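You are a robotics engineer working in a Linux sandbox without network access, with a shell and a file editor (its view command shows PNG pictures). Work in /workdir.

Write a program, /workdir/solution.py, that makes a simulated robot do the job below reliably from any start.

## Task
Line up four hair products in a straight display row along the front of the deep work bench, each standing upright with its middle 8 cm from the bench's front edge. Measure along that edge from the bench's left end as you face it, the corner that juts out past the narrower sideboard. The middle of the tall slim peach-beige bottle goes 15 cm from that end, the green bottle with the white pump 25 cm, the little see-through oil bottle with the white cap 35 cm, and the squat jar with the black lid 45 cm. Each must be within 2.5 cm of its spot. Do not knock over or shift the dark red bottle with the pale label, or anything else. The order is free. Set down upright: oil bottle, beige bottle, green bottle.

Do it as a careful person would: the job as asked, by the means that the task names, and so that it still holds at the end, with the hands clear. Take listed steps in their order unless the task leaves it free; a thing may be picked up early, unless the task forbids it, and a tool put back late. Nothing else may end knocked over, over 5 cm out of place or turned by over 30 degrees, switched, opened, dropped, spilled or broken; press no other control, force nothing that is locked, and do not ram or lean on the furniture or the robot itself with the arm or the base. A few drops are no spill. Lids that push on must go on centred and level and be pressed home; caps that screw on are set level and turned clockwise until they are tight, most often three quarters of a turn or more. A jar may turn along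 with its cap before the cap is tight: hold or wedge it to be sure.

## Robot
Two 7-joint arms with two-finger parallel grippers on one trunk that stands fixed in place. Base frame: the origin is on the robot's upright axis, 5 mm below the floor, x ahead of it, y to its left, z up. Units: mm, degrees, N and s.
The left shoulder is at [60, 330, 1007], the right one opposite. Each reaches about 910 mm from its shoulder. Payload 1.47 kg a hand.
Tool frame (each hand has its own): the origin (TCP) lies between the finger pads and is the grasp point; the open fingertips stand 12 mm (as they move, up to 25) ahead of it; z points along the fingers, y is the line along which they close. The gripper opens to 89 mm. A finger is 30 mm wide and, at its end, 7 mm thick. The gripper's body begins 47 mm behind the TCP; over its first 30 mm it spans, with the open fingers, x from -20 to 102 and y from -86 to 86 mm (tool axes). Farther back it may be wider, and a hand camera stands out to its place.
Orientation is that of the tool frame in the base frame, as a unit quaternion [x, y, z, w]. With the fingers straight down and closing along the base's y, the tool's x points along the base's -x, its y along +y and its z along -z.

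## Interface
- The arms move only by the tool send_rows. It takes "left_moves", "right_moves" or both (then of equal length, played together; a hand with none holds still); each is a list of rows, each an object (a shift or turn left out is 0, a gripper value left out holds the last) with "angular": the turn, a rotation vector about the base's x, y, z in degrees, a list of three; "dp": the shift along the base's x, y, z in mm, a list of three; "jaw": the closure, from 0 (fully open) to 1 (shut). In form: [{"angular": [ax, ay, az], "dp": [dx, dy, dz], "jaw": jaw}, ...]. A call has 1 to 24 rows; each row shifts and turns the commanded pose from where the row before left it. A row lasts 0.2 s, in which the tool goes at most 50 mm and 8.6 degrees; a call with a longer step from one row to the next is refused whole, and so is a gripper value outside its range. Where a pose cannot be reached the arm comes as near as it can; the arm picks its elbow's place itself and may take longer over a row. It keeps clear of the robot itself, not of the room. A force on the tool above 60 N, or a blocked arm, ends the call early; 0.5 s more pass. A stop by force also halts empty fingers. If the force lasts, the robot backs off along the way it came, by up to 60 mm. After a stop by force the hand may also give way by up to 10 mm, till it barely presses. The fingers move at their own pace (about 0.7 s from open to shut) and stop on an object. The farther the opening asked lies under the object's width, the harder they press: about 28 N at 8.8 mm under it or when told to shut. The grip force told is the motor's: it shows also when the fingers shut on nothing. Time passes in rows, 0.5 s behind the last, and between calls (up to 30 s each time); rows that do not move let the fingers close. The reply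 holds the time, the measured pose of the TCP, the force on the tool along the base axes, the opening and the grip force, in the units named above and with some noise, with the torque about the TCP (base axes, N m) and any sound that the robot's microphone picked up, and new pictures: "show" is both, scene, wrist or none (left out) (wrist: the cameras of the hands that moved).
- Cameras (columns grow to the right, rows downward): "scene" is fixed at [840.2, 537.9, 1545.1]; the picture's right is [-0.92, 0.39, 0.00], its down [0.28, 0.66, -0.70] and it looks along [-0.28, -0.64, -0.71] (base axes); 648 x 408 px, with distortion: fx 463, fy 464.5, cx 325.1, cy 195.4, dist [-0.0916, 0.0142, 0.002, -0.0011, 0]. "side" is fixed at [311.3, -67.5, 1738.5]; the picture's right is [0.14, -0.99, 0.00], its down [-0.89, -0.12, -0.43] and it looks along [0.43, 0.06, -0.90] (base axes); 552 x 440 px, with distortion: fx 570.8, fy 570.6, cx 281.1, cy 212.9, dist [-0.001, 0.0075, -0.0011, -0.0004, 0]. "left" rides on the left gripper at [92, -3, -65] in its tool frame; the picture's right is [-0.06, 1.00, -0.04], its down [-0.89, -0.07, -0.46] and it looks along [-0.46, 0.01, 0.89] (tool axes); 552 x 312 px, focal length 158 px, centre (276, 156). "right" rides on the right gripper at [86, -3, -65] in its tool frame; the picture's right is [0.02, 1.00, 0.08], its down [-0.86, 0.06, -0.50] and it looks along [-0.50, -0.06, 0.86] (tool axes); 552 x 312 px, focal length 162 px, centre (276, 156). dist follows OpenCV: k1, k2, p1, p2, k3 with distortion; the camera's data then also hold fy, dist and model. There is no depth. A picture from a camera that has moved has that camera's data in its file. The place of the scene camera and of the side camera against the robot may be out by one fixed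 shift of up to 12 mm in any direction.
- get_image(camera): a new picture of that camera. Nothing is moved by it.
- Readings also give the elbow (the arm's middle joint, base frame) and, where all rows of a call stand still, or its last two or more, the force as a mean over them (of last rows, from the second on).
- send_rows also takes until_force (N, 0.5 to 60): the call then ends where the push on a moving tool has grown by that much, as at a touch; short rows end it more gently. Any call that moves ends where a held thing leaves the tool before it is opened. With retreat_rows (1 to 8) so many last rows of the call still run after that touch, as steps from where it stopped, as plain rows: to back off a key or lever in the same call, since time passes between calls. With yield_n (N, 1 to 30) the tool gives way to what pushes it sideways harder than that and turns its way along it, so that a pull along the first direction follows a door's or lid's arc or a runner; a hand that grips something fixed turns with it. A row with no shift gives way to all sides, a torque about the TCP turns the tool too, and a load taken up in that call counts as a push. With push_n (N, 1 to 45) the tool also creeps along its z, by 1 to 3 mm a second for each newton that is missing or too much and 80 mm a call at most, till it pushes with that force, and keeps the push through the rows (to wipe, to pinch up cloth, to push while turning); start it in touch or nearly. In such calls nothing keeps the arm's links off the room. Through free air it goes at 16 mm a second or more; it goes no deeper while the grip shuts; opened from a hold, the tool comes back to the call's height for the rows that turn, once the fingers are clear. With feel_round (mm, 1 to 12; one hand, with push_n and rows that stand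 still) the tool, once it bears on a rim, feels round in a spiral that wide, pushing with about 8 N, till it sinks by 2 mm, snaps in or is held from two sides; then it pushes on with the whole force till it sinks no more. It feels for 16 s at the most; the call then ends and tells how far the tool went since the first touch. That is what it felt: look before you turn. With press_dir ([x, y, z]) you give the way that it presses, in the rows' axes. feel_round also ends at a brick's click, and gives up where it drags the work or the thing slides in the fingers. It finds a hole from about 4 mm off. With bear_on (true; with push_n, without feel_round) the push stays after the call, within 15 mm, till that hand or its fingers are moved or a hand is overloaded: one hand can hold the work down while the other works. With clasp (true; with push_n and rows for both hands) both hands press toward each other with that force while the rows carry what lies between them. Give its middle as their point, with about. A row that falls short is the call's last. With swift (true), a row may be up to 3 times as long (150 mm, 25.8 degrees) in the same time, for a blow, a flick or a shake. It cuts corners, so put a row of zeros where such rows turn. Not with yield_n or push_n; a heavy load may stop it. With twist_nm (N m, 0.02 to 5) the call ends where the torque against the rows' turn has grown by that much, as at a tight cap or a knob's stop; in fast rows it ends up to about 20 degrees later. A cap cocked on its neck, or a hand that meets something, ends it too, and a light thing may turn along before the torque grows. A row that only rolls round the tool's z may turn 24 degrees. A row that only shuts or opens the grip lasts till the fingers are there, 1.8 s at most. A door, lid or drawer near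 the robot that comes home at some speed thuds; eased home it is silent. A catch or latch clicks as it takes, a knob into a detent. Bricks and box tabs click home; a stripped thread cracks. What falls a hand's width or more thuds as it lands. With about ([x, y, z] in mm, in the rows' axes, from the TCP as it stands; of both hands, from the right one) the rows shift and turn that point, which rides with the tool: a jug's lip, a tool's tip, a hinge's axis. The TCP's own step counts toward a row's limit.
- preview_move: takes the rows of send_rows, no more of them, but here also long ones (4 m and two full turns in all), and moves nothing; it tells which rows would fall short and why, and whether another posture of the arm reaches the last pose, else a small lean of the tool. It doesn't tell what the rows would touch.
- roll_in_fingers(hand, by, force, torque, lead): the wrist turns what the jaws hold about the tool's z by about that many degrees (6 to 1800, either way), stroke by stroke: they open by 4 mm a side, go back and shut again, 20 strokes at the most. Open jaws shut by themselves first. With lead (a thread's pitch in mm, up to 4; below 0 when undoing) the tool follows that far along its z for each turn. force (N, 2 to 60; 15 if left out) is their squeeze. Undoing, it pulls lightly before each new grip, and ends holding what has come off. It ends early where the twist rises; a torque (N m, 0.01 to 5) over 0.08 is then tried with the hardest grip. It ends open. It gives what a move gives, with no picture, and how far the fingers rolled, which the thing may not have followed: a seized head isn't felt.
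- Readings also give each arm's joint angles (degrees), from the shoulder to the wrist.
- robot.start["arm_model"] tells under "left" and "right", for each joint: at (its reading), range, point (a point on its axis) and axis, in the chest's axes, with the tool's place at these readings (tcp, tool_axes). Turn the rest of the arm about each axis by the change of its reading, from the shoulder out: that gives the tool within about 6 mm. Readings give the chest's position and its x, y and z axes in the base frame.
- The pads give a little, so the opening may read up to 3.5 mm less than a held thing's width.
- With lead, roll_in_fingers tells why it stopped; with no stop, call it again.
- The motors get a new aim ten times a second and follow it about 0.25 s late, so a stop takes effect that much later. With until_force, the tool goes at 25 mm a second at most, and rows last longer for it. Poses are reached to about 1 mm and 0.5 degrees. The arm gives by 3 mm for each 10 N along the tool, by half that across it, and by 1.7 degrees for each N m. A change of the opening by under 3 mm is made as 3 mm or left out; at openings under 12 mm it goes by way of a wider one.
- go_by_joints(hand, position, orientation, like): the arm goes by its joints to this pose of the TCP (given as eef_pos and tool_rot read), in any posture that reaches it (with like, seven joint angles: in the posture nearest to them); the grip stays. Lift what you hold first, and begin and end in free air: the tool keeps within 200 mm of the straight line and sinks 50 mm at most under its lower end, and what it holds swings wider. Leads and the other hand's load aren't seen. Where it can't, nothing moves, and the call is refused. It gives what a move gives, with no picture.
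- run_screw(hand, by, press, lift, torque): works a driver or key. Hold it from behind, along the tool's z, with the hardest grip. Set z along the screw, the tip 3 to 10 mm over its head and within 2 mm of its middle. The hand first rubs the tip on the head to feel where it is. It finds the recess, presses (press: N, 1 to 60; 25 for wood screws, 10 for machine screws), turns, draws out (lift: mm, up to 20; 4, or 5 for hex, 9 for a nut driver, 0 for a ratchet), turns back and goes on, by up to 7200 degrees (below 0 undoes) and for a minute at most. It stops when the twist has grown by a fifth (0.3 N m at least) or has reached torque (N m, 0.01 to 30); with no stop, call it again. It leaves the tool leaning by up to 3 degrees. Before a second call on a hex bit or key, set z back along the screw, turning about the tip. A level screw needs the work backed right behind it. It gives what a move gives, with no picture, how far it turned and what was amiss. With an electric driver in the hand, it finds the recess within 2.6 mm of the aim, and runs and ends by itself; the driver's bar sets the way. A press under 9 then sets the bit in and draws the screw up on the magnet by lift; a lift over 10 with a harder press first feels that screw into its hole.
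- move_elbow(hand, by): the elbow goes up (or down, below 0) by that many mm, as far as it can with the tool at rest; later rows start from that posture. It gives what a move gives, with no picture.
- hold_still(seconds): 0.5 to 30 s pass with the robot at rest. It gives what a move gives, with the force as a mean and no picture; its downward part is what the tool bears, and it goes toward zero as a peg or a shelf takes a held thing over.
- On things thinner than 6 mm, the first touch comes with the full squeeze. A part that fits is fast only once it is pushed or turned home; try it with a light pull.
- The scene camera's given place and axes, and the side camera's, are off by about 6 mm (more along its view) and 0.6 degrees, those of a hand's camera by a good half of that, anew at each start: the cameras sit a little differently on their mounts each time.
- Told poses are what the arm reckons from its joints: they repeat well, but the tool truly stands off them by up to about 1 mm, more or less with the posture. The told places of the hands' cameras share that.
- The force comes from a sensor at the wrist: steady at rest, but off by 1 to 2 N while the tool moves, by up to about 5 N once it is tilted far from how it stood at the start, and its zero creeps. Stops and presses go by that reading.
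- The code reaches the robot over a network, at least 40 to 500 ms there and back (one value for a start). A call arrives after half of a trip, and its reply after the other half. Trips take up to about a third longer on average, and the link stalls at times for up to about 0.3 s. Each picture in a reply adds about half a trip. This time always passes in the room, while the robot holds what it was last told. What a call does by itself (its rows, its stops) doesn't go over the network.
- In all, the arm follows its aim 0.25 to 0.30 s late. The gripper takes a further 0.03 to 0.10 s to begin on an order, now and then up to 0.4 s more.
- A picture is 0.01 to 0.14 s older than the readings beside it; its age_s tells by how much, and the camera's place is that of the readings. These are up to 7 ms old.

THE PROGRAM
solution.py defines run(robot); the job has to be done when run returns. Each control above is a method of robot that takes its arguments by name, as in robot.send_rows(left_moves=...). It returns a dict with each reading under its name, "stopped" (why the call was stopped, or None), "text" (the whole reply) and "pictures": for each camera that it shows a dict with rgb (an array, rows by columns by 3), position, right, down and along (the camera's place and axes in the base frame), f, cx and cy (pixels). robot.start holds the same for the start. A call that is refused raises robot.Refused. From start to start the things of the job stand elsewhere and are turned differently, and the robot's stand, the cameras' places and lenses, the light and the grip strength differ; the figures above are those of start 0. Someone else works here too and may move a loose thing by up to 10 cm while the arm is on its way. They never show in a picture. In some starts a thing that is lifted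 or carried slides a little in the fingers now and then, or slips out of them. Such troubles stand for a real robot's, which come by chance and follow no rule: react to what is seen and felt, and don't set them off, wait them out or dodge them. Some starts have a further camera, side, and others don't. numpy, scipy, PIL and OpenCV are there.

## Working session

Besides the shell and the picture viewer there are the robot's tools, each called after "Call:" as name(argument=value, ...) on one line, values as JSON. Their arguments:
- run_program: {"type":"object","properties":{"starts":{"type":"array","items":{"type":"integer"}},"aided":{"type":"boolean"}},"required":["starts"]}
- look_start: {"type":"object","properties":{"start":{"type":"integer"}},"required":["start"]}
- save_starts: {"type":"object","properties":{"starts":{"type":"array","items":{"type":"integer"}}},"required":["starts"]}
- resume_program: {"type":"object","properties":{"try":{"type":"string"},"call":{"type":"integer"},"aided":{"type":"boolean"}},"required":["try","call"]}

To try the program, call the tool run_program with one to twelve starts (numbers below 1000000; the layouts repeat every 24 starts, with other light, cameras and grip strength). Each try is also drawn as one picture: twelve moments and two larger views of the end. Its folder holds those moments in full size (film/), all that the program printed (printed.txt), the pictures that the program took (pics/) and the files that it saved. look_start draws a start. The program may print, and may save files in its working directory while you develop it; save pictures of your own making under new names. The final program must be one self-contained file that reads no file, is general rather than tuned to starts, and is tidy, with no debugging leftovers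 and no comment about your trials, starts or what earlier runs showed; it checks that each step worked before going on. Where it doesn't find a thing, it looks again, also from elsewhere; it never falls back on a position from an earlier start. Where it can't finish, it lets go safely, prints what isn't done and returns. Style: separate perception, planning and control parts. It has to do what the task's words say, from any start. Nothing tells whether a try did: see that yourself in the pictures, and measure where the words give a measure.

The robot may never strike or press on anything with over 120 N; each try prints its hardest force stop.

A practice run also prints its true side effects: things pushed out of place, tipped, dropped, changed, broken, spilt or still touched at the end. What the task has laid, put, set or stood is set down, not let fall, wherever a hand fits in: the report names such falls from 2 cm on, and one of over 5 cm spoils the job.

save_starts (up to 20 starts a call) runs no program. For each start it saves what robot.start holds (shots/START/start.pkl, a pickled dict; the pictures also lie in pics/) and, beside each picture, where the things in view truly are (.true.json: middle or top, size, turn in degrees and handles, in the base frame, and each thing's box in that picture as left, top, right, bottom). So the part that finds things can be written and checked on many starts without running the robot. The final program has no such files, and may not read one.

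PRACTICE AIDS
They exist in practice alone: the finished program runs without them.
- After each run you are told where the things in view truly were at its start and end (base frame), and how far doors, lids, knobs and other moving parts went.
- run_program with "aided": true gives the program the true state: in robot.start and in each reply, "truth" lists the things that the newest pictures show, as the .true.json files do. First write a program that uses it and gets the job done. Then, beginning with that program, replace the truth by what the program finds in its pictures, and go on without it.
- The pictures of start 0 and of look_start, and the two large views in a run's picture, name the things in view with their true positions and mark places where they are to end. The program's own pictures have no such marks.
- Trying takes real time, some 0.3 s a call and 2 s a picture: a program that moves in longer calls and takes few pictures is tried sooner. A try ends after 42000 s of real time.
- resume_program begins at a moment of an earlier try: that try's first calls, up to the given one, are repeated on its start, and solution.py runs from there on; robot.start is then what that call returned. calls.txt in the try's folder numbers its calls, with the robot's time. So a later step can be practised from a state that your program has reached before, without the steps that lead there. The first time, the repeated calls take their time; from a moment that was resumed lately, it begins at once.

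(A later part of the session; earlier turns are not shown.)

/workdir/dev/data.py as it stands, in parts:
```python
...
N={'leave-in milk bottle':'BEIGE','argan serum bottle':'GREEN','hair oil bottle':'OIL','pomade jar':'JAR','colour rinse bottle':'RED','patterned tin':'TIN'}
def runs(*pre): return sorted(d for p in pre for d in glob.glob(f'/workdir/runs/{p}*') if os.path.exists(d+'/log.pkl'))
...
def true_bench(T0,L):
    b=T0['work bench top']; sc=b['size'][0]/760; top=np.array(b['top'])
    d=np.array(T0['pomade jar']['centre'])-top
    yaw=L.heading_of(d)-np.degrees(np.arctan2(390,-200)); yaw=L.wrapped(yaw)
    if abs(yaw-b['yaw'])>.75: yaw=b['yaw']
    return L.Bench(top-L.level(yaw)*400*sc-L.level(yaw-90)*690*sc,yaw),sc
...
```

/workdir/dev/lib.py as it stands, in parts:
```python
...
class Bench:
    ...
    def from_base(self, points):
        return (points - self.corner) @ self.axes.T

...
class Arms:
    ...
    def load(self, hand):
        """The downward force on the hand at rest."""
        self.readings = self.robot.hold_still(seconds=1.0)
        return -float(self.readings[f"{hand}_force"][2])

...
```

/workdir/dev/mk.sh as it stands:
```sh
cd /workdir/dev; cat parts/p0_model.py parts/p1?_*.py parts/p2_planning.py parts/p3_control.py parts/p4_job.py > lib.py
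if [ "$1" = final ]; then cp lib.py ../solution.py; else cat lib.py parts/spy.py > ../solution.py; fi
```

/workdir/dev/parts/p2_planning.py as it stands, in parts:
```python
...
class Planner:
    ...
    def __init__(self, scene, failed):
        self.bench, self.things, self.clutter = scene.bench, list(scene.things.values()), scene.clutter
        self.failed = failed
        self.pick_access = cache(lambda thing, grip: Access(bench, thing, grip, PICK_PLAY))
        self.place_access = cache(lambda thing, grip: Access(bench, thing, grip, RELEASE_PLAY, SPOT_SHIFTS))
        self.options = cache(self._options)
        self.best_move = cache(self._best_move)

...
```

```bash
cd /workdir && cat dev/parts/p1a_view.py dev/parts/p1b_shape.py
```

```text
# ================================================================================== perception

COLOURS = {  # ranges of log(red / green), log(green / blue) and brightness, against white
    "peach": ((0.11, 0.28), (0.07, 0.30), (0.48, 2.0)),
    "copper": ((0.22, 0.55), (0.10, 0.40), (0.45, 2.0)),
    "teal": ((-0.34, -0.08), (-0.03, 0.14), (0.22, 1.0)),
    "amber": ((0.38, 1.30), (0.25, 1.50), (0.10, 0.55)),
    "crimson": ((0.35, 1.30), (-0.70, -0.06), (0.12, 0.95)),
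    "pink": ((0.07, 0.20), (-0.07, 0.02), (0.48, 1.3)),
    "white": ((-0.05, 0.05), (-0.06, 0.12), (0.58, 2.0)),
    "glass": ((-0.04, 0.07), (0.06, 0.20), (0.28, 0.8)),
    "black": ((-0.06, 0.06), (-0.08, 0.08), (-1.0, 0.4)),
    "slate": ((-0.04, 0.02), (-0.07, 0.03), (0.35, 0.9)),
    "brown": ((0.13, 0.32), (0.01, 0.30), (0.12, 0.48)),
    "lilac": ((0.08, 0.90), (-1.00, -0.16), (0.45, 2.0))}
COLOUR_FADES = np.array([0.05, 0.05, 0.12], np.float32)
OPPONENT_COLOURS = np.array([[0.33, 0.33, 0.33], [1.3, -1.3, 0.0], [0.5, 0.5, -1.0]], np.float32)
FINGER_EDGES = np.array([[(-10, 45.9, 12.4), (10, 45.9, 12.4)], [(-15, 45.9, -20), (-15, 45.9, 7)],
                         [(15, 52.9, -22), (15, 52.9, 8)], [(14, 48.0, 12), (14, 51.0, 12)]])


def blurred(image, sigma):
    return cv2.GaussianBlur(image, (0, 0), sigma)


def white_level(rgb):
    """How white looks in this picture."""
    pixels = cv2.blur(np.ascontiguousarray(rgb, np.float32), (3, 3))[::2, ::2].reshape(-1, 3) + 1.0
    pixels = pixels[pixels.min(1) > 0.72 * pixels.max(1)]
    light = pixels.mean(1)
    white = np.percentile(light, 94)
    grey = np.argsort(np.abs(light - min(0.8 * white, 175.0)))[:len(light) // 12]
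    return np.median(pixels[grey] / light[grey, None], 0) * white


def edge_map(image, sigma):
    """For each pixel, how clear an edge is (0 to 1) times cos and sin of twice its normal's angle."""
    smooth = blurred(image, sigma)
    across, down = (cv2.Scharr(smooth, cv2.CV_32F, *way) for way in ((1, 0), (0, 1)))
    xx, yy, xy = (across * across).sum(-1), (down * down).sum(-1), (across * down).sum(-1)
    nearby = 1.7 * blurred(xx + yy, 2.0 * sigma + 0.5) + 4.0 * np.median(xx + yy) + 1e-6
    return np.dstack([xx - yy, 2.0 * xy]) / nearby[..., None]


class View:
    """One picture with its camera, freed of distortion and colour cast."""

    def __init__(self, picture, white):
        self.eye = np.array(picture["position"], float)
        self.axes = np.array([picture["right"], picture["down"], picture["along"]], float)
        self.focal = np.array([picture["f"], picture.get("fy") or picture["f"]], float)
        self.centre = np.array([picture["cx"], picture["cy"]], float) - 0.5
        rgb = np.ascontiguousarray(picture["rgb"] / white, np.float32)
        if picture.get("dist") is not None:
            lens = np.vstack([np.c_[np.diag(self.focal), self.centre], UP])
            rgb = cv2.undistort(rgb, lens, np.array(picture["dist"], float))
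        self.depths = np.full(rgb.shape[:2], 3000.0, np.float32)  # how far each pixel sees
        self.edges = [edge_map(np.sqrt(rgb + 0.02) @ OPPONENT_COLOURS.T, sigma) for sigma in (0.8, 1.6)]
        red, green, blue = cv2.split(blurred(rgb, 0.8) + 0.02)
        self.tones = np.dstack([np.log(red / green), np.log(green / blue), np.max([red, green, blue], 0)])
        self.wood = (np.clip((red - green - 0.02) / 0.025, 0.0, 1.0) * np.clip((0.13 - red + green) / 0.02, 0.0, 1.0)
                     * np.clip((0.72 - self.tones[..., 2]) / 0.12, 0.0, 1.0))
        self._likeness = {}

    def likeness(self, colours):
        """For each pixel, how well it has one of these colours (0 to 1)."""
        if colours not in self._likeness:
            ranges = np.array([COLOURS[name] for name in colours.split()], np.float32)[:, None, None]
            beyond = np.maximum(ranges[..., 0] - self.tones, self.tones - ranges[..., 1]) / COLOUR_FADES
            self._likeness[colours] = np.clip(1.0 - beyond, 0.0, 1.0).prod(-1).max(0)
        return self._likeness[colours]

    def behind(self, balls):
        """This view with whatever lies behind these balls left out."""
        rows, columns = self.depths.shape
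        plane = (combinations(np.arange(1, rows, 3), np.arange(1, columns, 3))[:, ::-1] - self.centre) / self.focal
        rays = unit(np.c_[plane, np.ones(len(plane))] @ self.axes).astype(np.float32)
        depths = np.full(len(rays), 3000.0, np.float32)
        for offset, radius in zip((balls[:, :3] - self.eye).astype(np.float32), balls[:, 3]):
            if offset @ self.axes[2] > 0.0 and length(offset) > 1.5 * radius:
                hit = rays @ offset > np.sqrt(offset @ offset - radius ** 2)
                depths[hit] = np.minimum(depths[hit], length(offset))
        view = copy.copy(self)
        view.depths = np.minimum(self.depths, cv2.resize(depths.reshape((rows + 1) // 3, -1), (columns, rows),
                                                         interpolation=cv2.INTER_NEAREST))
        return view

    def pixels(self, points):
        local = (points - self.eye) @ self.axes.T
        pixels = self.centre + self.focal * local[..., :2] / np.maximum(local[..., 2:], 1.0)
        return np.where(local[..., 2:] > 1.0, np.clip(pixels, -9.0, 9999.0), -9.0).astype(np.float32)

    def sample(self, image, points):
        """The image's values where these points appear, and whether they are in sight."""
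        pixels = self.pixels(points).reshape(-1, 2)
        padded = np.pad(pixels, ((0, 512 - len(pixels) % 512), (0, 0))).reshape(-1, 512, 2)
        values = cv2.remap(image, padded, None, cv2.INTER_LINEAR).reshape(-1, *image.shape[2:])
        depths = cv2.remap(self.depths, padded, None, cv2.INTER_NEAREST).ravel()
        return (values[:len(pixels)].reshape(points.shape[:-1] + image.shape[2:]),
                depths[:len(pixels)].reshape(points.shape[:-1]) > length(points - self.eye))

    def edge_at(self, points, directions, broad=False):
        """How well edges run through these points in these directions (-1 to 1), and whether they are in sight."""
        found, seen = self.sample(self.edges[broad], points)
        normals = np.cross(points - self.eye, directions)
        x, y = normals @ self.axes[0], normals @ self.axes[1]
        return ((x * x - y * y) * found[..., 0] + 2.0 * x * y * found[..., 1]) / (x * x + y * y + 1e-12), seen


def best_near(rate, start, spans, rounds=3):
    """Maximises rate(rows of values) on shrinking grids about start; returns the values and their rating."""
    best, offsets = np.array(start, float), combinations(*(np.unique(np.linspace(-span, span, 7)) for span in spans))
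    for shrink in 0.45 ** np.arange(rounds):
        ratings = rate(best + shrink * offsets)
        best = best + shrink * offsets[ratings.argmax()]
    return best, ratings.max()


def mount_error(shots):
    """How far a hand camera sits from its told place (tool axes), by where the open fingers appear in
    these (view, TCP, tool axes)."""
    ends = np.concatenate([FINGER_EDGES, FINGER_EDGES * [1, -1, 1]])
    points, ways = np.linspace(ends[:, 0], ends[:, 1], 6), ends[:, 1] - ends[:, 0]

    def rate(errors, broad=False):
        return np.mean([view.edge_at(tcp + (points - errors[:, None, None]) @ axes, ways @ axes, broad)[0]
                        for view, tcp, axes in shots], (0, 2, 3))

    errors = combinations(*[np.arange(-10.0, 10.5, 1.0)] * 3)
    return best_near(rate, errors[rate(errors, broad=True).argmax()], [1.5] * 3, 2)[0]


@cache
def surface_marks(kind):
    """Spots on a kind's surface as (height, radius, side, upward part of the normal, weight), and the
    colours of each. Side is 0 facing the camera, 1 or -1 on the outline and 2 at the back."""
    marks, colours = [], []
    for (low, wide, words), (high, narrow, _) in itertools.pairwise(kind.profile):
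        slant = np.hypot(high - low, wide - narrow)
        count = int(np.ceil(slant / 24.0))
        for share, side in combinations((np.arange(count) + 0.5) / count, (-0.5, 0.0, 0.5) if words else ()):
            marks.append((low + share * (high - low), wide + share * (narrow - wide), side,
                          (wide - narrow) / slant, np.sqrt(slant) / count / 3.0))
            colours.append(words)
    top, radius, words = kind.profile[-1]
    for side in (-1.0, 0.0, 1.0, 2.0):
        marks.append((top, 0.5 * radius, side, 1.0, np.sqrt(2.0 * radius) / 4.0))
        colours.append(words)
    return np.array(marks), np.array(colours)


@cache
def outline_marks(kind):
    """Spots on a kind's edges as (height, radius, side, 1 on a rim or 0 on a flank, weight)."""
    marks = []
    for radius, stretch in itertools.groupby(kind.profile, key=lambda row: row[1]):
        heights = [row[0] for row in stretch]
        low, high = max(heights[0], 2.0), heights[-1]
        count = int(np.ceil((high - low) / 16.0))
        rim = (0.17, 0.5, 0.83, 1.17, 1.5, 1.83) if high == kind.height else (1.12, 1.36)
        for sign in (-1.0, 1.0) if count else ():
            marks += [(low + (high - low) * (step + 0.5) / count, radius, sign, 0.0, (high - low) / count)
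                      for step in range(count)]
            marks += [(low, radius, sign * side, 1.0, 0.35 * radius) for side in (0.17, 0.5, 0.83)]
            marks += [(high, radius, sign * side, 1.0, 0.5 * radius) for side in rim]
    return np.array(marks)


def lay_marks(marks, eye, feet, scale):
    """Where the marks lie on things with these feet: the points, the ways out from the axis,
    and how much of the rim each stands for (1 when seen from afar)."""
    height, radius, side = scale * marks[:, 0], scale * marks[:, 1], marks[:, 2]
    toward = flat(eye - feet + 1e-6)
    front = np.arccos(np.minimum(radius / length(toward)[:, None], 1.0))
    angle = np.sign(side) * (np.minimum(abs(side), 1.0) * front + np.maximum(abs(side) - 1.0, 0.0) * (np.pi - front))
    outward = (np.cos(angle)[..., None] * unit(toward)[:, None]
               + np.sin(angle)[..., None] * np.cross(UP, unit(toward))[:, None])
    points = feet[:, None] + height[:, None] * UP + radius[:, None] * outward
    return points, outward, np.where(abs(side) <= 1.0, front, np.pi - front) / (np.pi / 2.0)


def tally(values, seen, weights):
    """The weighted mean of the values, counting those out of sight as 0, and the share in sight."""
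    return np.array([dot(values * seen, weights), dot(seen, weights)]) / (weights.sum(-1) + 1e-9)


def colour_match(view, thing, feet):
    marks, colours = surface_marks(thing.kind)
    points, outward, _ = lay_marks(marks, view.eye, feet, thing.scale)
    normals = np.sqrt(1.0 - marks[:, 3:4] ** 2) * outward + marks[:, 3:4] * UP
    values, seen = np.zeros((2, len(feet), len(marks)))
    for words in set(colours):
        those = colours == words
        values[:, those], seen[:, those] = view.sample(view.likeness(words), points[:, those])
    return tally(values, seen, marks[:, 4] * np.maximum(dot(normals, unit(view.eye - points)) - 0.1, 0.0))


def outline_match(view, thing, feet, broad):
    marks = outline_marks(thing.kind)
    points, outward, share = lay_marks(marks, view.eye, feet, thing.scale)
    directions = np.where(marks[:, 3:4] > 0.0, np.cross(UP, outward), UP)
    sight = view.eye - points
    return tally(*view.edge_at(points, directions, broad),
                 marks[:, 4] * share * length(np.cross(directions, sight)) / dot(sight, sight))


def rate_places(views, thing, feet, broad=False):
    """How well the thing matches the views with its foot at each of these places (about 0 to 1),
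    and in how many views it is in sight there."""
    colour, faces = sum(colour_match(view, thing, feet) for view in views)
    outline, edges = sum(outline_match(view, thing, feet, broad) for view in views)
    doubt = 0.1 * len(views)
    return np.sqrt(colour / (faces + doubt) * np.maximum(outline, 0.0) / (edges + doubt)), (faces + edges) / 2.0


class Match(NamedTuple):
    thing: Thing
    rating: float
    in_sight: float


def refine(views, thing, reach=6.0, rise=0.0, broad=False):
    """The best match for the thing near its place."""
    foot, rating = best_near(lambda feet: rate_places(views, thing, feet, broad)[0], thing.foot, [reach, reach, rise])
    return Match(replace(thing, foot=foot), rating, rate_places(views, thing, foot[None])[1][0])


def search(views, thing, feet):
    """The best match for the thing among these places."""
    colour, faces = sum(colour_match(view, thing, feet) for view in views)
    feet = feet[np.argsort(-colour / (faces + 0.2 * len(views)))[:200 + len(feet) // 8]]
    ratings, found = rate_places(views, thing, feet, broad=True)[0], []
    for _ in range(3):
        foot = feet[ratings.argmax()]
        ratings[length(feet - foot) < 20.0] = -1.0
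        found.append(refine(views, replace(thing, foot=foot)))
    return max(found, key=lambda match: match.rating)


def rate_borders(views, points, inward, broad=False):
    """How well the wood ends along each row of points, lying on their inward side (about 0 to 1)."""
    reach, total = (22.0 if broad else 8.0) * inward, 0.0
    for view in views:
        outline = points - TOP_THICKNESS * UP * (dot(view.eye - points, inward) < 0.0)[..., None]
        edge = view.edge_at(np.array([points, outline]), np.cross(UP, inward), broad)[0].mean(0)
        (inside, seen), (outside, seen_too) = (view.sample(view.wood, outline + way) for way in (reach, -reach))
        total += tally((edge + inside - outside) / 2.0, 1.0 * seen * seen_too, np.ones(points.shape[-2]))
    return total[0] / (total[1] + 0.15 * len(views))


def rate_fronts(views, fronts, broad=False):
    """Rates front edges of the bench, given as rows of (heading, distance from the robot, height)."""
    inward = level(fronts[:, :1])
    middle = fronts[:, None, 1:2] * inward + fronts[:, None, 2:] * UP
    along = np.linspace(-270.0, 420.0, 12 if broad else 70)[:, None] * np.cross(inward, UP)
    return rate_borders(views, middle + along, inward, broad)


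def bench_with_front(views, front):
    """The bench that has this front edge and the best left end, and how well that end matches."""
    bench = Bench(front[1] * level(front[0]) + front[2] * UP, front[0])
    ends = np.arange(-700.0, 0.0)
    points = bench.to_base(combinations(ends, np.arange(8.0, 240.0, 8.0), [0.0])).reshape(len(ends), -1, 3)
    ratings = rate_borders(views, points, bench.axes[0]) + rate_borders(views, points, bench.axes[0], True)
    return replace(bench, corner=bench.to_base([ends[ratings.argmax()], 0.0, 0.0])), ratings.max() / 2.0


def find_bench(views):
    """The bench, roughly, and how well it matches."""
    fronts = combinations(np.arange(-70.0, 71.0, 2.0), np.arange(440.0, 761.0, 10.0), np.arange(730.0, 900.0, 20.0))
    fronts = (fronts[rate_fronts(views, fronts, broad=True).argmax()]
              + combinations(np.arange(-3.0, 3.1, 0.5), np.arange(-39.0, 40.0, 3.0), np.arange(-48.0, 49.0, 6.0)))
    front, rating = best_near(lambda rows: rate_fronts(views, rows), fronts[rate_fronts(views, fronts).argmax()],
                              [0.5, 3.0, 6.0], 2)
    bench, end_rating = bench_with_front(views, front)
    return bench, min(rating, end_rating)


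def refine_bench(views, bench, height):
    """The bench, whose top is at this height, and how well it matches."""
    fronts = combinations(bench.heading + np.arange(-4.0, 4.1, 0.5),
                          bench.corner @ bench.axes[1] + np.arange(-30.0, 31.0, 2.0), [height])
    front, rating = best_near(lambda rows: rate_fronts(views, rows), fronts[rate_fronts(views, fronts).argmax()],
                              [0.5, 2.0, 0.0], 2)
    bench, end_rating = bench_with_front(views, front)
    return bench, min(rating, end_rating)


class Clutter:
    """Everything else on the bench: the space above it through which no view shows bare wood."""
    CELL, FIRST, COUNTS = 8.0, np.array([-100.0, -100.0, 4.0]), (150, 90, 45)

    def __init__(self, bench, views, things):
        self.bench = bench
        cells = self.FIRST + self.CELL * np.moveaxis(np.indices(self.COUNTS), 0, -1)
        points, free, covered = bench.to_base(cells), cells[..., :2].min(-1) < 12.0, 0
        for view in views:
            bare = ndimage.binary_opening(blurred(view.likeness("brown"), 1.0) > 0.6, np.ones((5, 5)))
            rollers = blurred(view.likeness("lilac"), 6.0) > 0.12
            ceiling, seen = view.sample(np.select([rollers, bare], [ROLLER_TRAY_HEIGHT, 0.0], 999.0), points)
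            free |= seen & (cells[..., 2] > ceiling)
            covered += seen & (view.sample(view.wood, points)[0] < 0.5)
        heights = np.logical_and.accumulate(~free & (covered >= 2), 2).sum(2)
        heights = ndimage.grey_closing(ndimage.median_filter(heights, 3), 5)
        solid = np.arange(self.COUNTS[2]) < heights[..., None]
        for thing in things:
            solid[length(points[:, :, 0] - thing.foot) < thing.kind.radius + 22.0] = False
        self.room = (ndimage.distance_transform_edt(~solid, self.CELL) - self.CELL / 2.0).astype(np.float32)

    def distance(self, points):
        cells = np.moveaxis((self.bench.from_base(points) - self.FIRST) / self.CELL, -1, 0)
        return ndimage.map_coordinates(self.room, cells, order=1, mode="nearest")
```

```bash
cd /workdir && cat dev/parts/p1c_scene.py
```

```text
def hidden_by(things, views):
    balls = np.vstack([np.empty((0, 4))] + [thing.balls for thing in things])
    return [view.behind(balls) for view in views]


def height_and_scale(views, things):
    """The height at which these things stand, and their size against the model."""
    def resized(scale):
        return [replace(thing, foot=thing.foot - 0.7 * thing.kind.height * (scale - thing.scale) * UP, scale=scale)
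                for thing in things]

    def rate(scale):
        rises = np.arange(-4.0, 5.0)[:, None] * UP
        return (sum(rate_places(views, thing, thing.foot + rises)[0].max() for thing in resized(scale))
                - 20.0 * (scale - 1.0) ** 2)

    for _ in range(3):
        best = max(np.arange(0.9, 1.105, 0.01), key=rate)
        things = [refine(views, thing, 5.0, 12.0).thing for thing in resized(best)]
    return np.median([thing.foot[2] for thing in things]), best


class Scene:
    """What is known of the bench and of the things on it."""
    BENCH_FOUND, FOUND, SURE, GONE = 0.22, 0.43, 0.52, 0.3  # ratings

    def __init__(self, bench):
        self.bench, self.measured, self.scale = bench, False, 1.0
        self.things, self.clutter = {}, None

    def others(self, kind):
        return [thing for thing in self.things.values() if thing.kind is not kind]

    def misplaced(self, tolerance):
        return [thing for thing in self.things.values()
                if thing.kind in PRODUCTS and length(thing.foot - self.bench.spot(thing.kind)) > tolerance]

    def _free_places(self, kind):
        far = (1000, 560) if kind is HEAD else (900, 420)
        feet = self.bench.to_base(combinations(np.arange(10, far[0], 8), np.arange(10, far[1], 8), [0]))
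        for other in self.others(kind):
            feet = feet[other.distance(feet) > kind.radius - 10.0]
        return feet

    def _find_things(self, views):
        self.things = {}
        for kind in KINDS:
            match = search(views, Thing(kind, None, self.scale), self._free_places(kind))
            if match.rating > self.FOUND:
                self.things[kind], views = match.thing, hidden_by([match.thing], views)

    def _measure_bench(self, close, distant):
        self._find_things(close)
        bottles = [thing for thing in self.things.values() if thing.kind not in (JAR, HEAD)]
        if len(bottles) >= 2:
            height, self.scale = height_and_scale(close + distant, bottles)
            bench, rating = refine_bench(hidden_by(bottles, close), self.bench, height)
            if rating > self.BENCH_FOUND:
                self.bench, self.measured = bench, True

    def survey(self, close, distant):
        """Finds everything anew in views from close above, helped by distant ones; True if nothing is missing."""
        if not self.measured:
            self._measure_bench(close, distant)
        self._find_things(close)
        self.clutter = Clutter(self.bench, hidden_by(self.things.values(), close + distant), self.things.values())
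        return self.measured and len(self.things) == len(KINDS)

    def pinpoint(self, view, kind):
        """The thing of this kind, measured anew in a view from nearby."""
        match = refine(hidden_by(self.others(kind), [view]), self.things[kind], reach=9.0)
        if match.rating > self.FOUND:
            self.things[kind] = match.thing
        return self.things[kind]

    def shows_close_up(self, view, kind):
        return refine([view], self.things[kind], reach=5.0, rise=6.0, broad=True).rating > self.FOUND

    def recheck(self, view, skip=None):
        """The kinds that this view shows to have left their places; they are followed where it shows them."""
        moved = []
        for thing in [thing for thing in self.others(skip) if thing.kind is not HEAD]:
            views, feet = hidden_by(self.others(thing.kind), [view]), self._free_places(thing.kind)
            here, best = refine(views, thing), search(views, thing, feet[length(feet - thing.foot) < 130.0])
            if (best.rating > max(self.SURE, here.rating + 0.15) and best.in_sight > 0.6
                    and length(best.thing.foot - thing.foot) > 16.0):
                self.things[thing.kind] = best.thing
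                moved.append(thing.kind)
            elif here.in_sight > 0.7 and here.rating < self.GONE:
                moved.append(thing.kind)
        return moved


class Cameras:
    """Takes pictures and learns how each camera shows white and how it sits on its mount."""

    def __init__(self, robot):
        self.robot, self.whites, self.shots, self.errors = robot, defaultdict(list), defaultdict(list), {}

    def view(self, name, picture, readings):
        self.whites[name].append(white_level(picture["rgb"]))
        plain = View(picture, np.median(self.whites[name], 0))
        view = plain.behind(np.vstack([arm_shape(readings, hand) for hand in SHOULDERS]))
        if name in SHOULDERS:
            tcp, axes = tool_frame(readings, name)
            if readings[f"{name}_finger_gap"] > FULL_GAP - 1.0 and len(self.shots[name]) < 4:
                self.shots[name].append((plain, tcp, axes))
                self.errors[name] = mount_error(self.shots[name])
            view.eye = view.eye + self.errors.get(name, np.zeros(3)) @ axes
        return view

    def look(self, name, readings):
        return self.view(name, self.robot.get_image(camera=name)["pictures"][name], readings)
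```

```bash
cd /workdir && sed -i 's/cache(lambda thing, grip: Access(bench,/cache(lambda thing, grip: Access(self.bench,/' dev/parts/p2_planning.py && sh dev/mk.sh && python -m pyflakes solution.py 2>/dev/null; python - <<'E'
import ast,builtins,symtable
src=open('/workdir/dev/lib.py').read()
top=symtable.symtable(src,'lib','exec')
g={s.get_name() for s in top.get_symbols() if s.is_assigned() or s.is_imported() or s.is_namespace()}
used=set()
def walk(t):
    for s in t.get_symbols():
        if s.is_global() and s.is_referenced():
            used.add(s.get_name())
            if s.get_name() not in g and not hasattr(builtins,s.get_name()): print('undefined',t.get_name(),s.get_name())
    for c in t.get_children(): walk(c)
walk(top)
print('unused',g-used)
E
cat dev/data.py dev/common.py dev/show.py; ls runs | tail -5
```

```text
unused {'optimize', 'run', 'MOST_ROUNDS'}
from common import *
N={'leave-in milk bottle':'BEIGE','argan serum bottle':'GREEN','hair oil bottle':'OIL','pomade jar':'JAR','colour rinse bottle':'RED','patterned tin':'TIN'}
def runs(*pre): return sorted(d for p in pre for d in glob.glob(f'/workdir/runs/{p}*') if os.path.exists(d+'/log.pkl'))
def load(d): return pickle.load(open(d+'/log.pkl','rb'))
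def tool(r,h): return np.array(r[h+'_eef_pos']),Rot.from_quat(r[h+'_tool_rot']).as_matrix().T
def true_bench(T0,L):
    b=T0['work bench top']; sc=b['size'][0]/760; top=np.array(b['top'])
    d=np.array(T0['pomade jar']['centre'])-top
    yaw=L.heading_of(d)-np.degrees(np.arctan2(390,-200)); yaw=L.wrapped(yaw)
    if abs(yaw-b['yaw'])>.75: yaw=b['yaw']
    return L.Bench(top-L.level(yaw)*400*sc-L.level(yaw-90)*690*sc,yaw),sc
def true_things(T,L,sc):
    return {getattr(L,k):L.Thing(getattr(L,k),np.r_[T[n]['centre'][:2],T[n]['foot_top_z'][0]],sc) for n,k in N.items() if n in T and k!='TIN'}
import json,pickle,numpy as np,glob,os
def truth(s):
    d={}
    for f in glob.glob(f'/workdir/shots/{s}/pics/*.true.json'):
        for t in json.load(open(f))['things']: d[t['name']]=t
    return d
def start(s): return pickle.load(open(f'/workdir/shots/{s}/start.pkl','rb'))
def bench(t):
    b=t['work bench top']; y=np.radians(b['yaw']); ex=np.array([np.cos(y),np.sin(y)]); ey=np.array([-np.sin(y),np.cos(y)])
    c=np.array(b['top'][:2])-ex*b['size'][0]/2+ey*b['size'][1]/2
    return c,-ey,ex,b['top'][2]
import cv2
from scipy.spatial.transform import Rotation as Rot
np.set_printoptions(suppress=True,precision=1,linewidth=200)
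def proj(p,X):
    d=np.asarray(X,float)-p['position']; z=d@p['along']; x=d@p['right']/z; y=d@p['down']/z
    if p.get('dist') is not None:
        k1,k2,p1,p2,k3=p['dist']; r=x*x+y*y; g=1+r*(k1+r*(k2+r*k3)); x,y=x*g+2*p1*x*y+p2*(r+2*x*x),y*g+p1*(r+2*y*y)+2*p2*x*y
    return np.stack([p['cx']+p['f']*x-.5,p['cy']+p.get('fy',p['f'])*y-.5],-1),z
def rect(p,X):
    uv,z=proj(p,X); uv[z<1]=-9; uv=uv.astype(np.float32)
    return cv2.remap(np.ascontiguousarray(p['rgb'][:,:,::-1]),uv[...,0],uv[...,1],cv2.INTER_CUBIC)
def tile(ims,n):
    h=max(i.shape[0] for i in ims); w=max(i.shape[1] for i in ims); o=np.zeros((h*((len(ims)+n-1)//n),w*n,3),np.uint8)
    for k,i in enumerate(ims): o[k//n*h:k//n*h+i.shape[0],k%n*w:k%n*w+i.shape[1]]=i if i.ndim==3 else i[...,None]
    return o
import sys
from data import *
d=glob.glob(f'/workdir/runs/{sys.argv[1]}')[0]; pics,calls=load(d)
keys=sys.argv[2].split(',')
ims=[]
for tag,c,r,p,T in pics:
    if any(tag.startswith(k) for k in keys):
        im=np.ascontiguousarray(p['rgb'][:,:,::-1]).copy(); cv2.putText(im,f'{tag} {c}',(4,14),0,.5,(0,255,255),1); ims.append(im)
cv2.imwrite('g.png',tile(ims,int(sys.argv[3]) if len(sys.argv)>3 else 3))
010_start109
010_start98
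010_start99
013_start110
013_start119
```

Call:
run_program(starts=[110,119], aided=true)

```text
start 110: the program ran to its end; ended at 373 s after 232 calls; force stops 0; side effects: none; picture: runs/014_start110/film.png
truly, at the start (base frame, mm): pomade jar middle [844.0, 22.0, 831.0], turned 1.0 degrees; work bench top top [1046.0, -360.0, 801.0], turned 1.0 degrees; hair oil bottle middle [793.0, -300.0, 849.0], turned -180.0 degrees; leave-in milk bottle middle [822.0, -61.0, 890.0], turned -88.0 degrees; argan serum bottle middle [881.0, 180.0, 889.0], turned 84.0 degrees; colour rinse bottle middle [714.0, -248.0, 874.0], turned 38.0 degrees; colour rinse bottle cap middle [714.0, -248.0, 940.0], turned 38.0 degrees; leave-in milk bottle cap middle [822.0, -61.0, 964.0], turned -88.0 degrees
truly, at the end (base frame, mm): pomade jar middle [731.0, -139.0, 831.0], turned -11.0 degrees; work bench top top [1046.0, -360.0, 801.0], turned 1.0 degrees; hair oil bottle middle [730.0, -39.0, 849.0], turned 150.0 degrees; leave-in milk bottle middle [724.0, 163.0, 890.0], turned -70.0 degrees; argan serum bottle middle [727.0, 62.0, 889.0], turned 31.0 degrees; colour rinse bottle middle [714.0, -248.0, 874.0], turned 38.0 degrees
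truly, parts that move: argan serum pump slides from 0 (shut) to 13 (open) mm: -0 at the start, -0 to -0 on the way, -0 at the end; thirteenth roller clip jaw turns from 0 (shut) to 30 (open) degrees: -0 at the start, -0 to -0 on the way, -0 at the end; wig turns from 0 (shut) to 360 (open) degrees: -0 at the start, -0 to -0 on the way, -0 at the end
bei l20 -36>-12 c2; jar l35 -24>-36 c1; oil r58c 48>24 c15; Looking again: the jar is not where it was.
gre l30 36>-18 c7; bei l50 -6>-12 c0; oil r58c 54>24 c14; Looking again: the jar is not where it was.
oil r58c 54>24 c14; Done: the beige bottle stands 2 mm from its spot.
Done: the green bottle stands 1 mm from its spot.
Done: the oil bottle stands 2 mm from its spot.
Done: the jar stands 1 mm from its spot.
422s

start 119: the program ran to its end; ended at 331 s after 184 calls; force stops 0; side effects: none; picture: runs/014_start119/film.png
truly, at the start (base frame, mm): pomade jar middle [634.0, -429.0, 839.0], turned -38.0 degrees; work bench top top [551.0, -860.0, 809.0], turned -38.0 degrees; hair oil bottle middle [394.0, -726.0, 857.0], turned 129.0 degrees; leave-in milk bottle middle [560.0, -318.0, 899.0], turned -154.0 degrees; argan serum bottle middle [758.0, -235.0, 898.0], turned 3.0 degrees; colour rinse bottle middle [414.0, -581.0, 883.0], turned 88.0 degrees; colour rinse bottle cap middle [414.0, -581.0, 949.0], turned 88.0 degrees; leave-in milk bottle cap middle [560.0, -318.0, 974.0], turned -154.0 degrees; pomade jar lid middle [634.0, -429.0, 865.0], turned -38.0 degrees; hair oil bottle cap middle [394.0, -726.0, 899.0], turned 129.0 degrees; left nape hair section middle [511.0, -803.0, 1081.0], its own corners [[492.0, -822.0, 1192.0], [536.0, -795.0, 1192.0], [533.0, -787.0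, 968.0], [490.0, -817.0, 968.0]], 8% lying open; left back hair section middle [569.0, -790.0, 1081.0], its own corners [[542.0, -794.0, 1192.0], [594.0, -801.0, 1192.0], [596.0, -793.0, 968.0], [544.0, -787.0, 968.0]], 7% lying open; left crown hair section middle [566.0, -793.0, 1112.0], its own corners [[540.0, -827.0, 1233.0], [584.0, -832.0, 1233.0], [589.0, -790.0, 978.0], [546.0, -786.0, 978.0]], 20% lying open; small hair roller middle [641.0, -662.0, 830.0], turned 71.0 degrees; medium hair roller middle [678.0, -616.0, 834.0], turned -93.0 degrees; centre crown hair section middle [491.0, -825.0, 1112.0], its own corners [[506.0, -865.0, 1233.0], [533.0, -830.0, 1233.0], [500.0, -804.0, 979.0], [473.0, -838.0, 978.0]], 19% lying open
truly, at the end (base frame, mm): pomade jar middle [454.0, -482.0, 839.0], turned -37.0 degrees; work bench top top [551.0, -860.0, 809.0], turned -38.0 degrees; hair oil bottle middle [505.0, -395.0, 857.0], turned 171.0 degrees; leave-in milk bottle middle [634.0, -242.0, 899.0], turned -149.0 degrees; argan serum bottle middle [572.0, -318.0, 898.0], turned -21.0 degrees; colour rinse bottle middle [414.0, -581.0, 883.0], turned 88.0 degrees; argan serum pump middle [569.0, -324.0, 1007.0], slid to -0.0 (shut 0.0, open 13.0); leave-in milk bottle cap middle [634.0, -242.0, 974.0], turned -149.0 degrees; hair oil bottle cap middle [505.0, -395.0, 899.0], turned 171.0 degrees; colour rinse bottle cap middle [414.0, -581.0, 949.0], turned 88.0 degrees; pomade jar lid middle [454.0, -482.0, 865.0], turned -37.0 degrees
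truly, parts that move: wig turns from 0 (shut) to 360 (open) degrees: -0 at the start, -0 to -0 on the way, -0 at the end; argan serum pump slides from 0 (shut) to 13 (open) mm: -0 at the start, -0 to -0 on the way, -0 at the end; fourth sectioning clip jaw turns from 0 (shut) to 27 (open) degrees: -0 at the start, -0 to -0 on the way, -0 at the end; bench first drawer slides from 0 (shut) to 370 (open) mm: 0 at the start, 0 to 0 on the way, 0 at the end
bei l30 -12>0 c0; jar r72 24>0 c1; The jar has slid in the fingers; taking it anew.
oil r88 -42>6 c5; gre r30 78>54 c3; bei l20 0>-6 c0; Done: the beige bottle stands 5 mm from its spot.
Done: the green bottle stands 3 mm from its spot.
Done: the oil bottle stands 2 mm from its spot.
Done: the jar stands 11 mm from its spot.
394s
```

```bash
cd /workdir/dev && ls ../runs/014_start110 && cat > tl.py <<'E'
# timeline of true movements
import sys
from data import *
import lib as L
for d in runs(*sys.argv[1:]):
    pics,calls=load(d); T0={}
    for c in calls:
        for k,v in c[4].items(): T0.setdefault(k,v)
    b,sc=true_bench(T0,L); print(d,sc)
    last={}; tag=None
    for i,c in enumerate(calls):
        if c[0]!=tag or i==len(calls)-1:
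            s=''
            for n,k in N.items():
                if n in c[4]:
                    p=b.from_base(np.array(c[4][n]['centre']))
                    if n not in last or np.abs(p-last[n]).max()>1.5: s+=f' {k}{p.round().astype(int)}'; last[n]=p
            print(i,f"{c[3]['time']:.0f}s",c[0],s); tag=c[0]
E
python tl.py 014
```

```text
calls.txt
film
film.png
log.pkl
notes.pkl
pics
printed.txt
solution.py
/workdir/runs/014_start110 0.9842105263157894
0 0s start  BEIGE[377 173  89] GREEN[137 235  88] OIL[616 141  48] JAR[295 197  30] RED[563  63  73]
1 2s rest 
9 25s survey 
24 45s end  TIN[814  88  75]
27 57s over beige bottle 
30 60s near beige bottle 
33 69s at beige bottle 
35 70s held beige bottle 
50 94s left beige bottle  BEIGE[ 63 137  89]
55 105s over jar 
59 109s near jar 
62 118s at jar 
64 120s held jar 
76 138s left jar  JAR[454  81  30]
81 150s over oil bottle 
86 155s near oil bottle 
89 163s at oil bottle 
90 166s survey 
106 184s end 
109 190s over green bottle 
113 194s near green bottle 
116 202s at green bottle 
118 204s held green bottle 
130 222s left green bottle  GREEN[254  80  88]
135 231s over beige bottle 
138 234s near beige bottle 
141 241s at beige bottle 
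143 243s held beige bottle 
152 257s left beige bottle  BEIGE[152  78  89]
157 269s over oil bottle 
162 273s near oil bottle 
165 282s at oil bottle 
166 284s survey 
182 304s end 
185 308s over oil bottle 
189 312s near oil bottle 
192 319s at oil bottle 
194 321s held oil bottle 
209 344s left oil bottle  OIL[354  81  48]
214 353s survey 
230 373s end 
232 373s end 
/workdir/runs/014_start119 1.0
0 0s start  BEIGE[258  73  90] GREEN[ 70 178  89] OIL[681 194  48] JAR[299 200  30] RED[555 120  74]
1 2s rest 
9 27s survey 
23 46s end 
26 58s over beige bottle 
29 61s near beige bottle 
32 70s at beige bottle 
34 72s held beige bottle 
46 92s left beige bottle  BEIGE[61 64 90]
51 104s over jar 
56 110s near jar 
59 118s at jar 
61 121s held jar 
80 153s left jar  JAR[452  91  30]
85 164s over oil bottle 
89 168s near oil bottle 
92 177s at oil bottle 
94 179s held oil bottle 
112 209s left oil bottle  OIL[352  77  48]
117 219s over green bottle 
122 224s near green bottle 
125 232s at green bottle 
127 235s held green bottle 
139 255s left green bottle  GREEN[250  82  89]
144 267s over beige bottle 
148 272s near beige bottle 
151 282s at beige bottle 
153 284s held beige bottle 
162 299s left beige bottle  BEIGE[152  84  90]
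167 310s survey 
182 330s end 
184 330s end 
```

View /workdir/runs/014_start110/film.png

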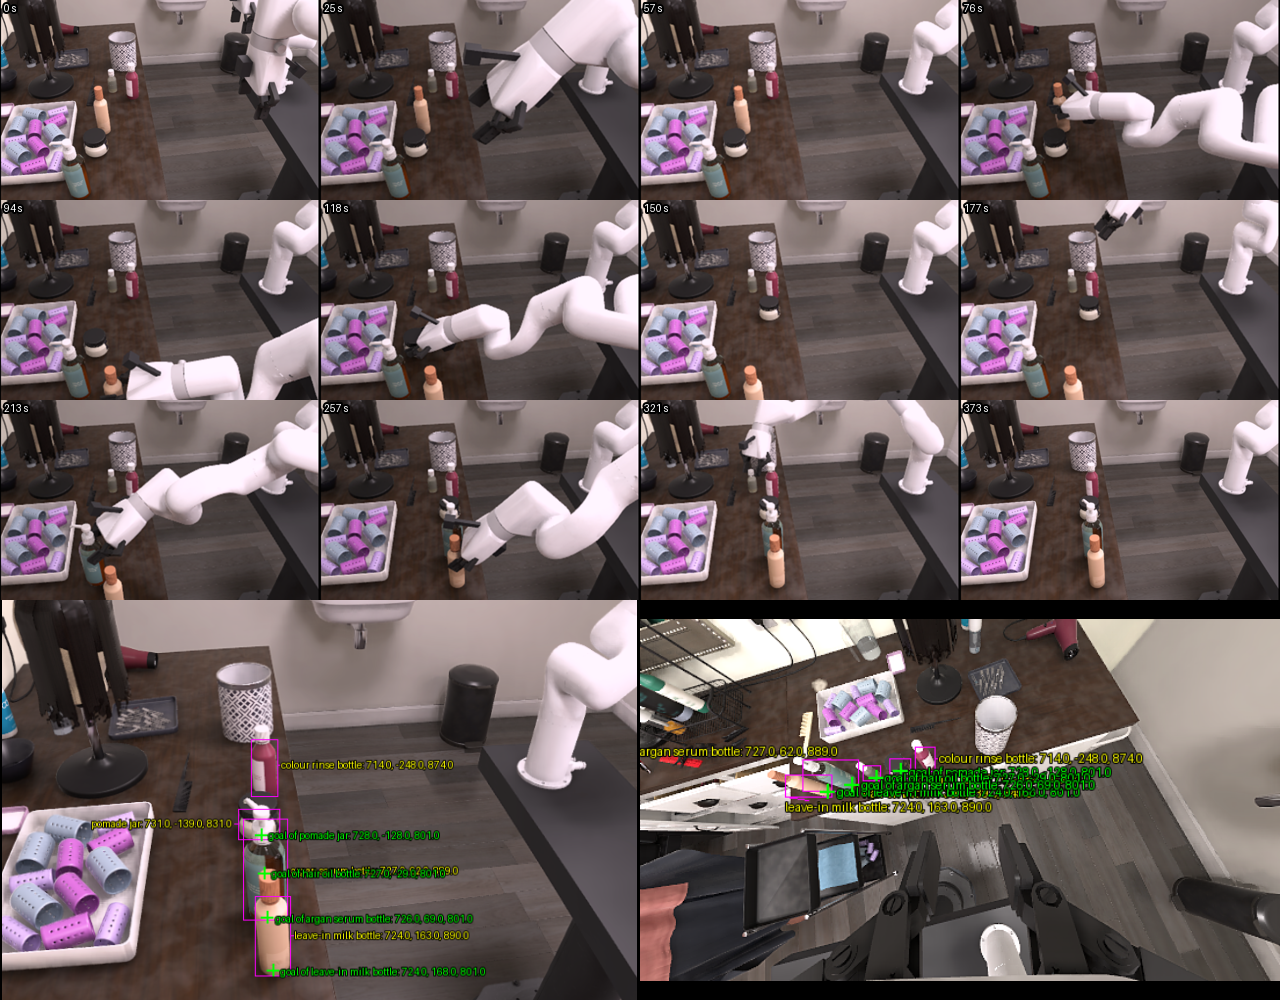

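```bash
cd /workdir/dev && cat vw.py t10.py par.sh; python show.py 014_start110 "at oil,near oil,held oil" 3
```

```text
from data import *
import lib as L
from lib import *
import time,sys
def mkview(p,r,white,c,err=None):
    v=View(p,white)
    if err is not None and c in err: v.eye=v.eye+err[c]@tool_frame(r,c)[1]
    return v.behind(np.vstack([arm_shape(r,h) for h in SHOULDERS]))
def allviews(P,tags=None):
    W={}; out=[]; err={}
    for h in SHOULDERS: err[h]=mount_error([(View(p,white_level(p['rgb'])),*tool_frame(r,h)) for tag,c,r,p,T in P if c==h and tag in('start','rest')])
    for tag,c,r,p,T in P:
        W.setdefault(c,[]).append(white_level(p['rgb']))
        if tags is None or tag.split()[0] in tags:
            v=mkview(p,r,np.median(W[c],0),c,err); v.tag,v.cam,v.r,v.p,v.T=tag,c,r,p,T; out.append(v)
    return out
from vw import *
import collections
rng=np.random.default_rng(0); ST=collections.defaultdict(list)
for d in runs(*sys.argv[2:])[int(sys.argv[1])::2]:
    P,C=load(d); tb,sc=true_bench(P[0][4],L); cam=Cameras(None)
    for tag,c,r,p,T in P:
        v=cam.view(c,p,r); w=tag.split()[0]
        if w not in('over','near','at','held','left','end') or c not in SHOULDERS: continue
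        TT={k:replace(t,foot=t.foot+rng.normal(0,2,3)) for k,t in true_things(T,L,sc).items() if abs(t.foot[2]-tb.corner[2])<22}
        if any(T[n]['tilt']>5 for n in N if n in T): continue
        tgt=([k for k in PRODUCTS if k.name in tag]+[None])[0]; skip=tgt if w in('at','held') else None
        s=Scene(tb); s.things=dict(TT); t0=time.time(); m=s.recheck(v,skip); ST['time'].append(time.time()-t0)
        if m: print('false',d[-3:],tag,[(k.name,length(s.things[k].foot-TT[k].foot).round()) for k in m])
        for k in {tgt or RED,list(TT)[rng.integers(len(TT))]}-{skip}:
            t=TT[k]; t1=replace(t,foot=t.foot+rng.uniform(25,100)*level(rng.uniform(0,360)))
            if tb.from_base(t1.foot)[:2].min()<25 or min(o.distance(t1.foot+UP*10) for o in TT.values() if o is not t)<k.radius: continue
            s.things={**TT,k:t1}; m=s.recheck(v,skip); ST[w,k is tgt].append((k in m,length(s.things[k].foot-t.foot)<15))
for k,x in ST.items(): print(k,len(x),np.mean(x,0).round(2).tolist())
export OMP_NUM_THREADS=1 OPENBLAS_NUM_THREADS=1
f=$1; shift
python $f 0 "$@" > a.txt 2>&1 & python $f 1 "$@" > b.txt 2>&1; wait; cat a.txt b.txt
```

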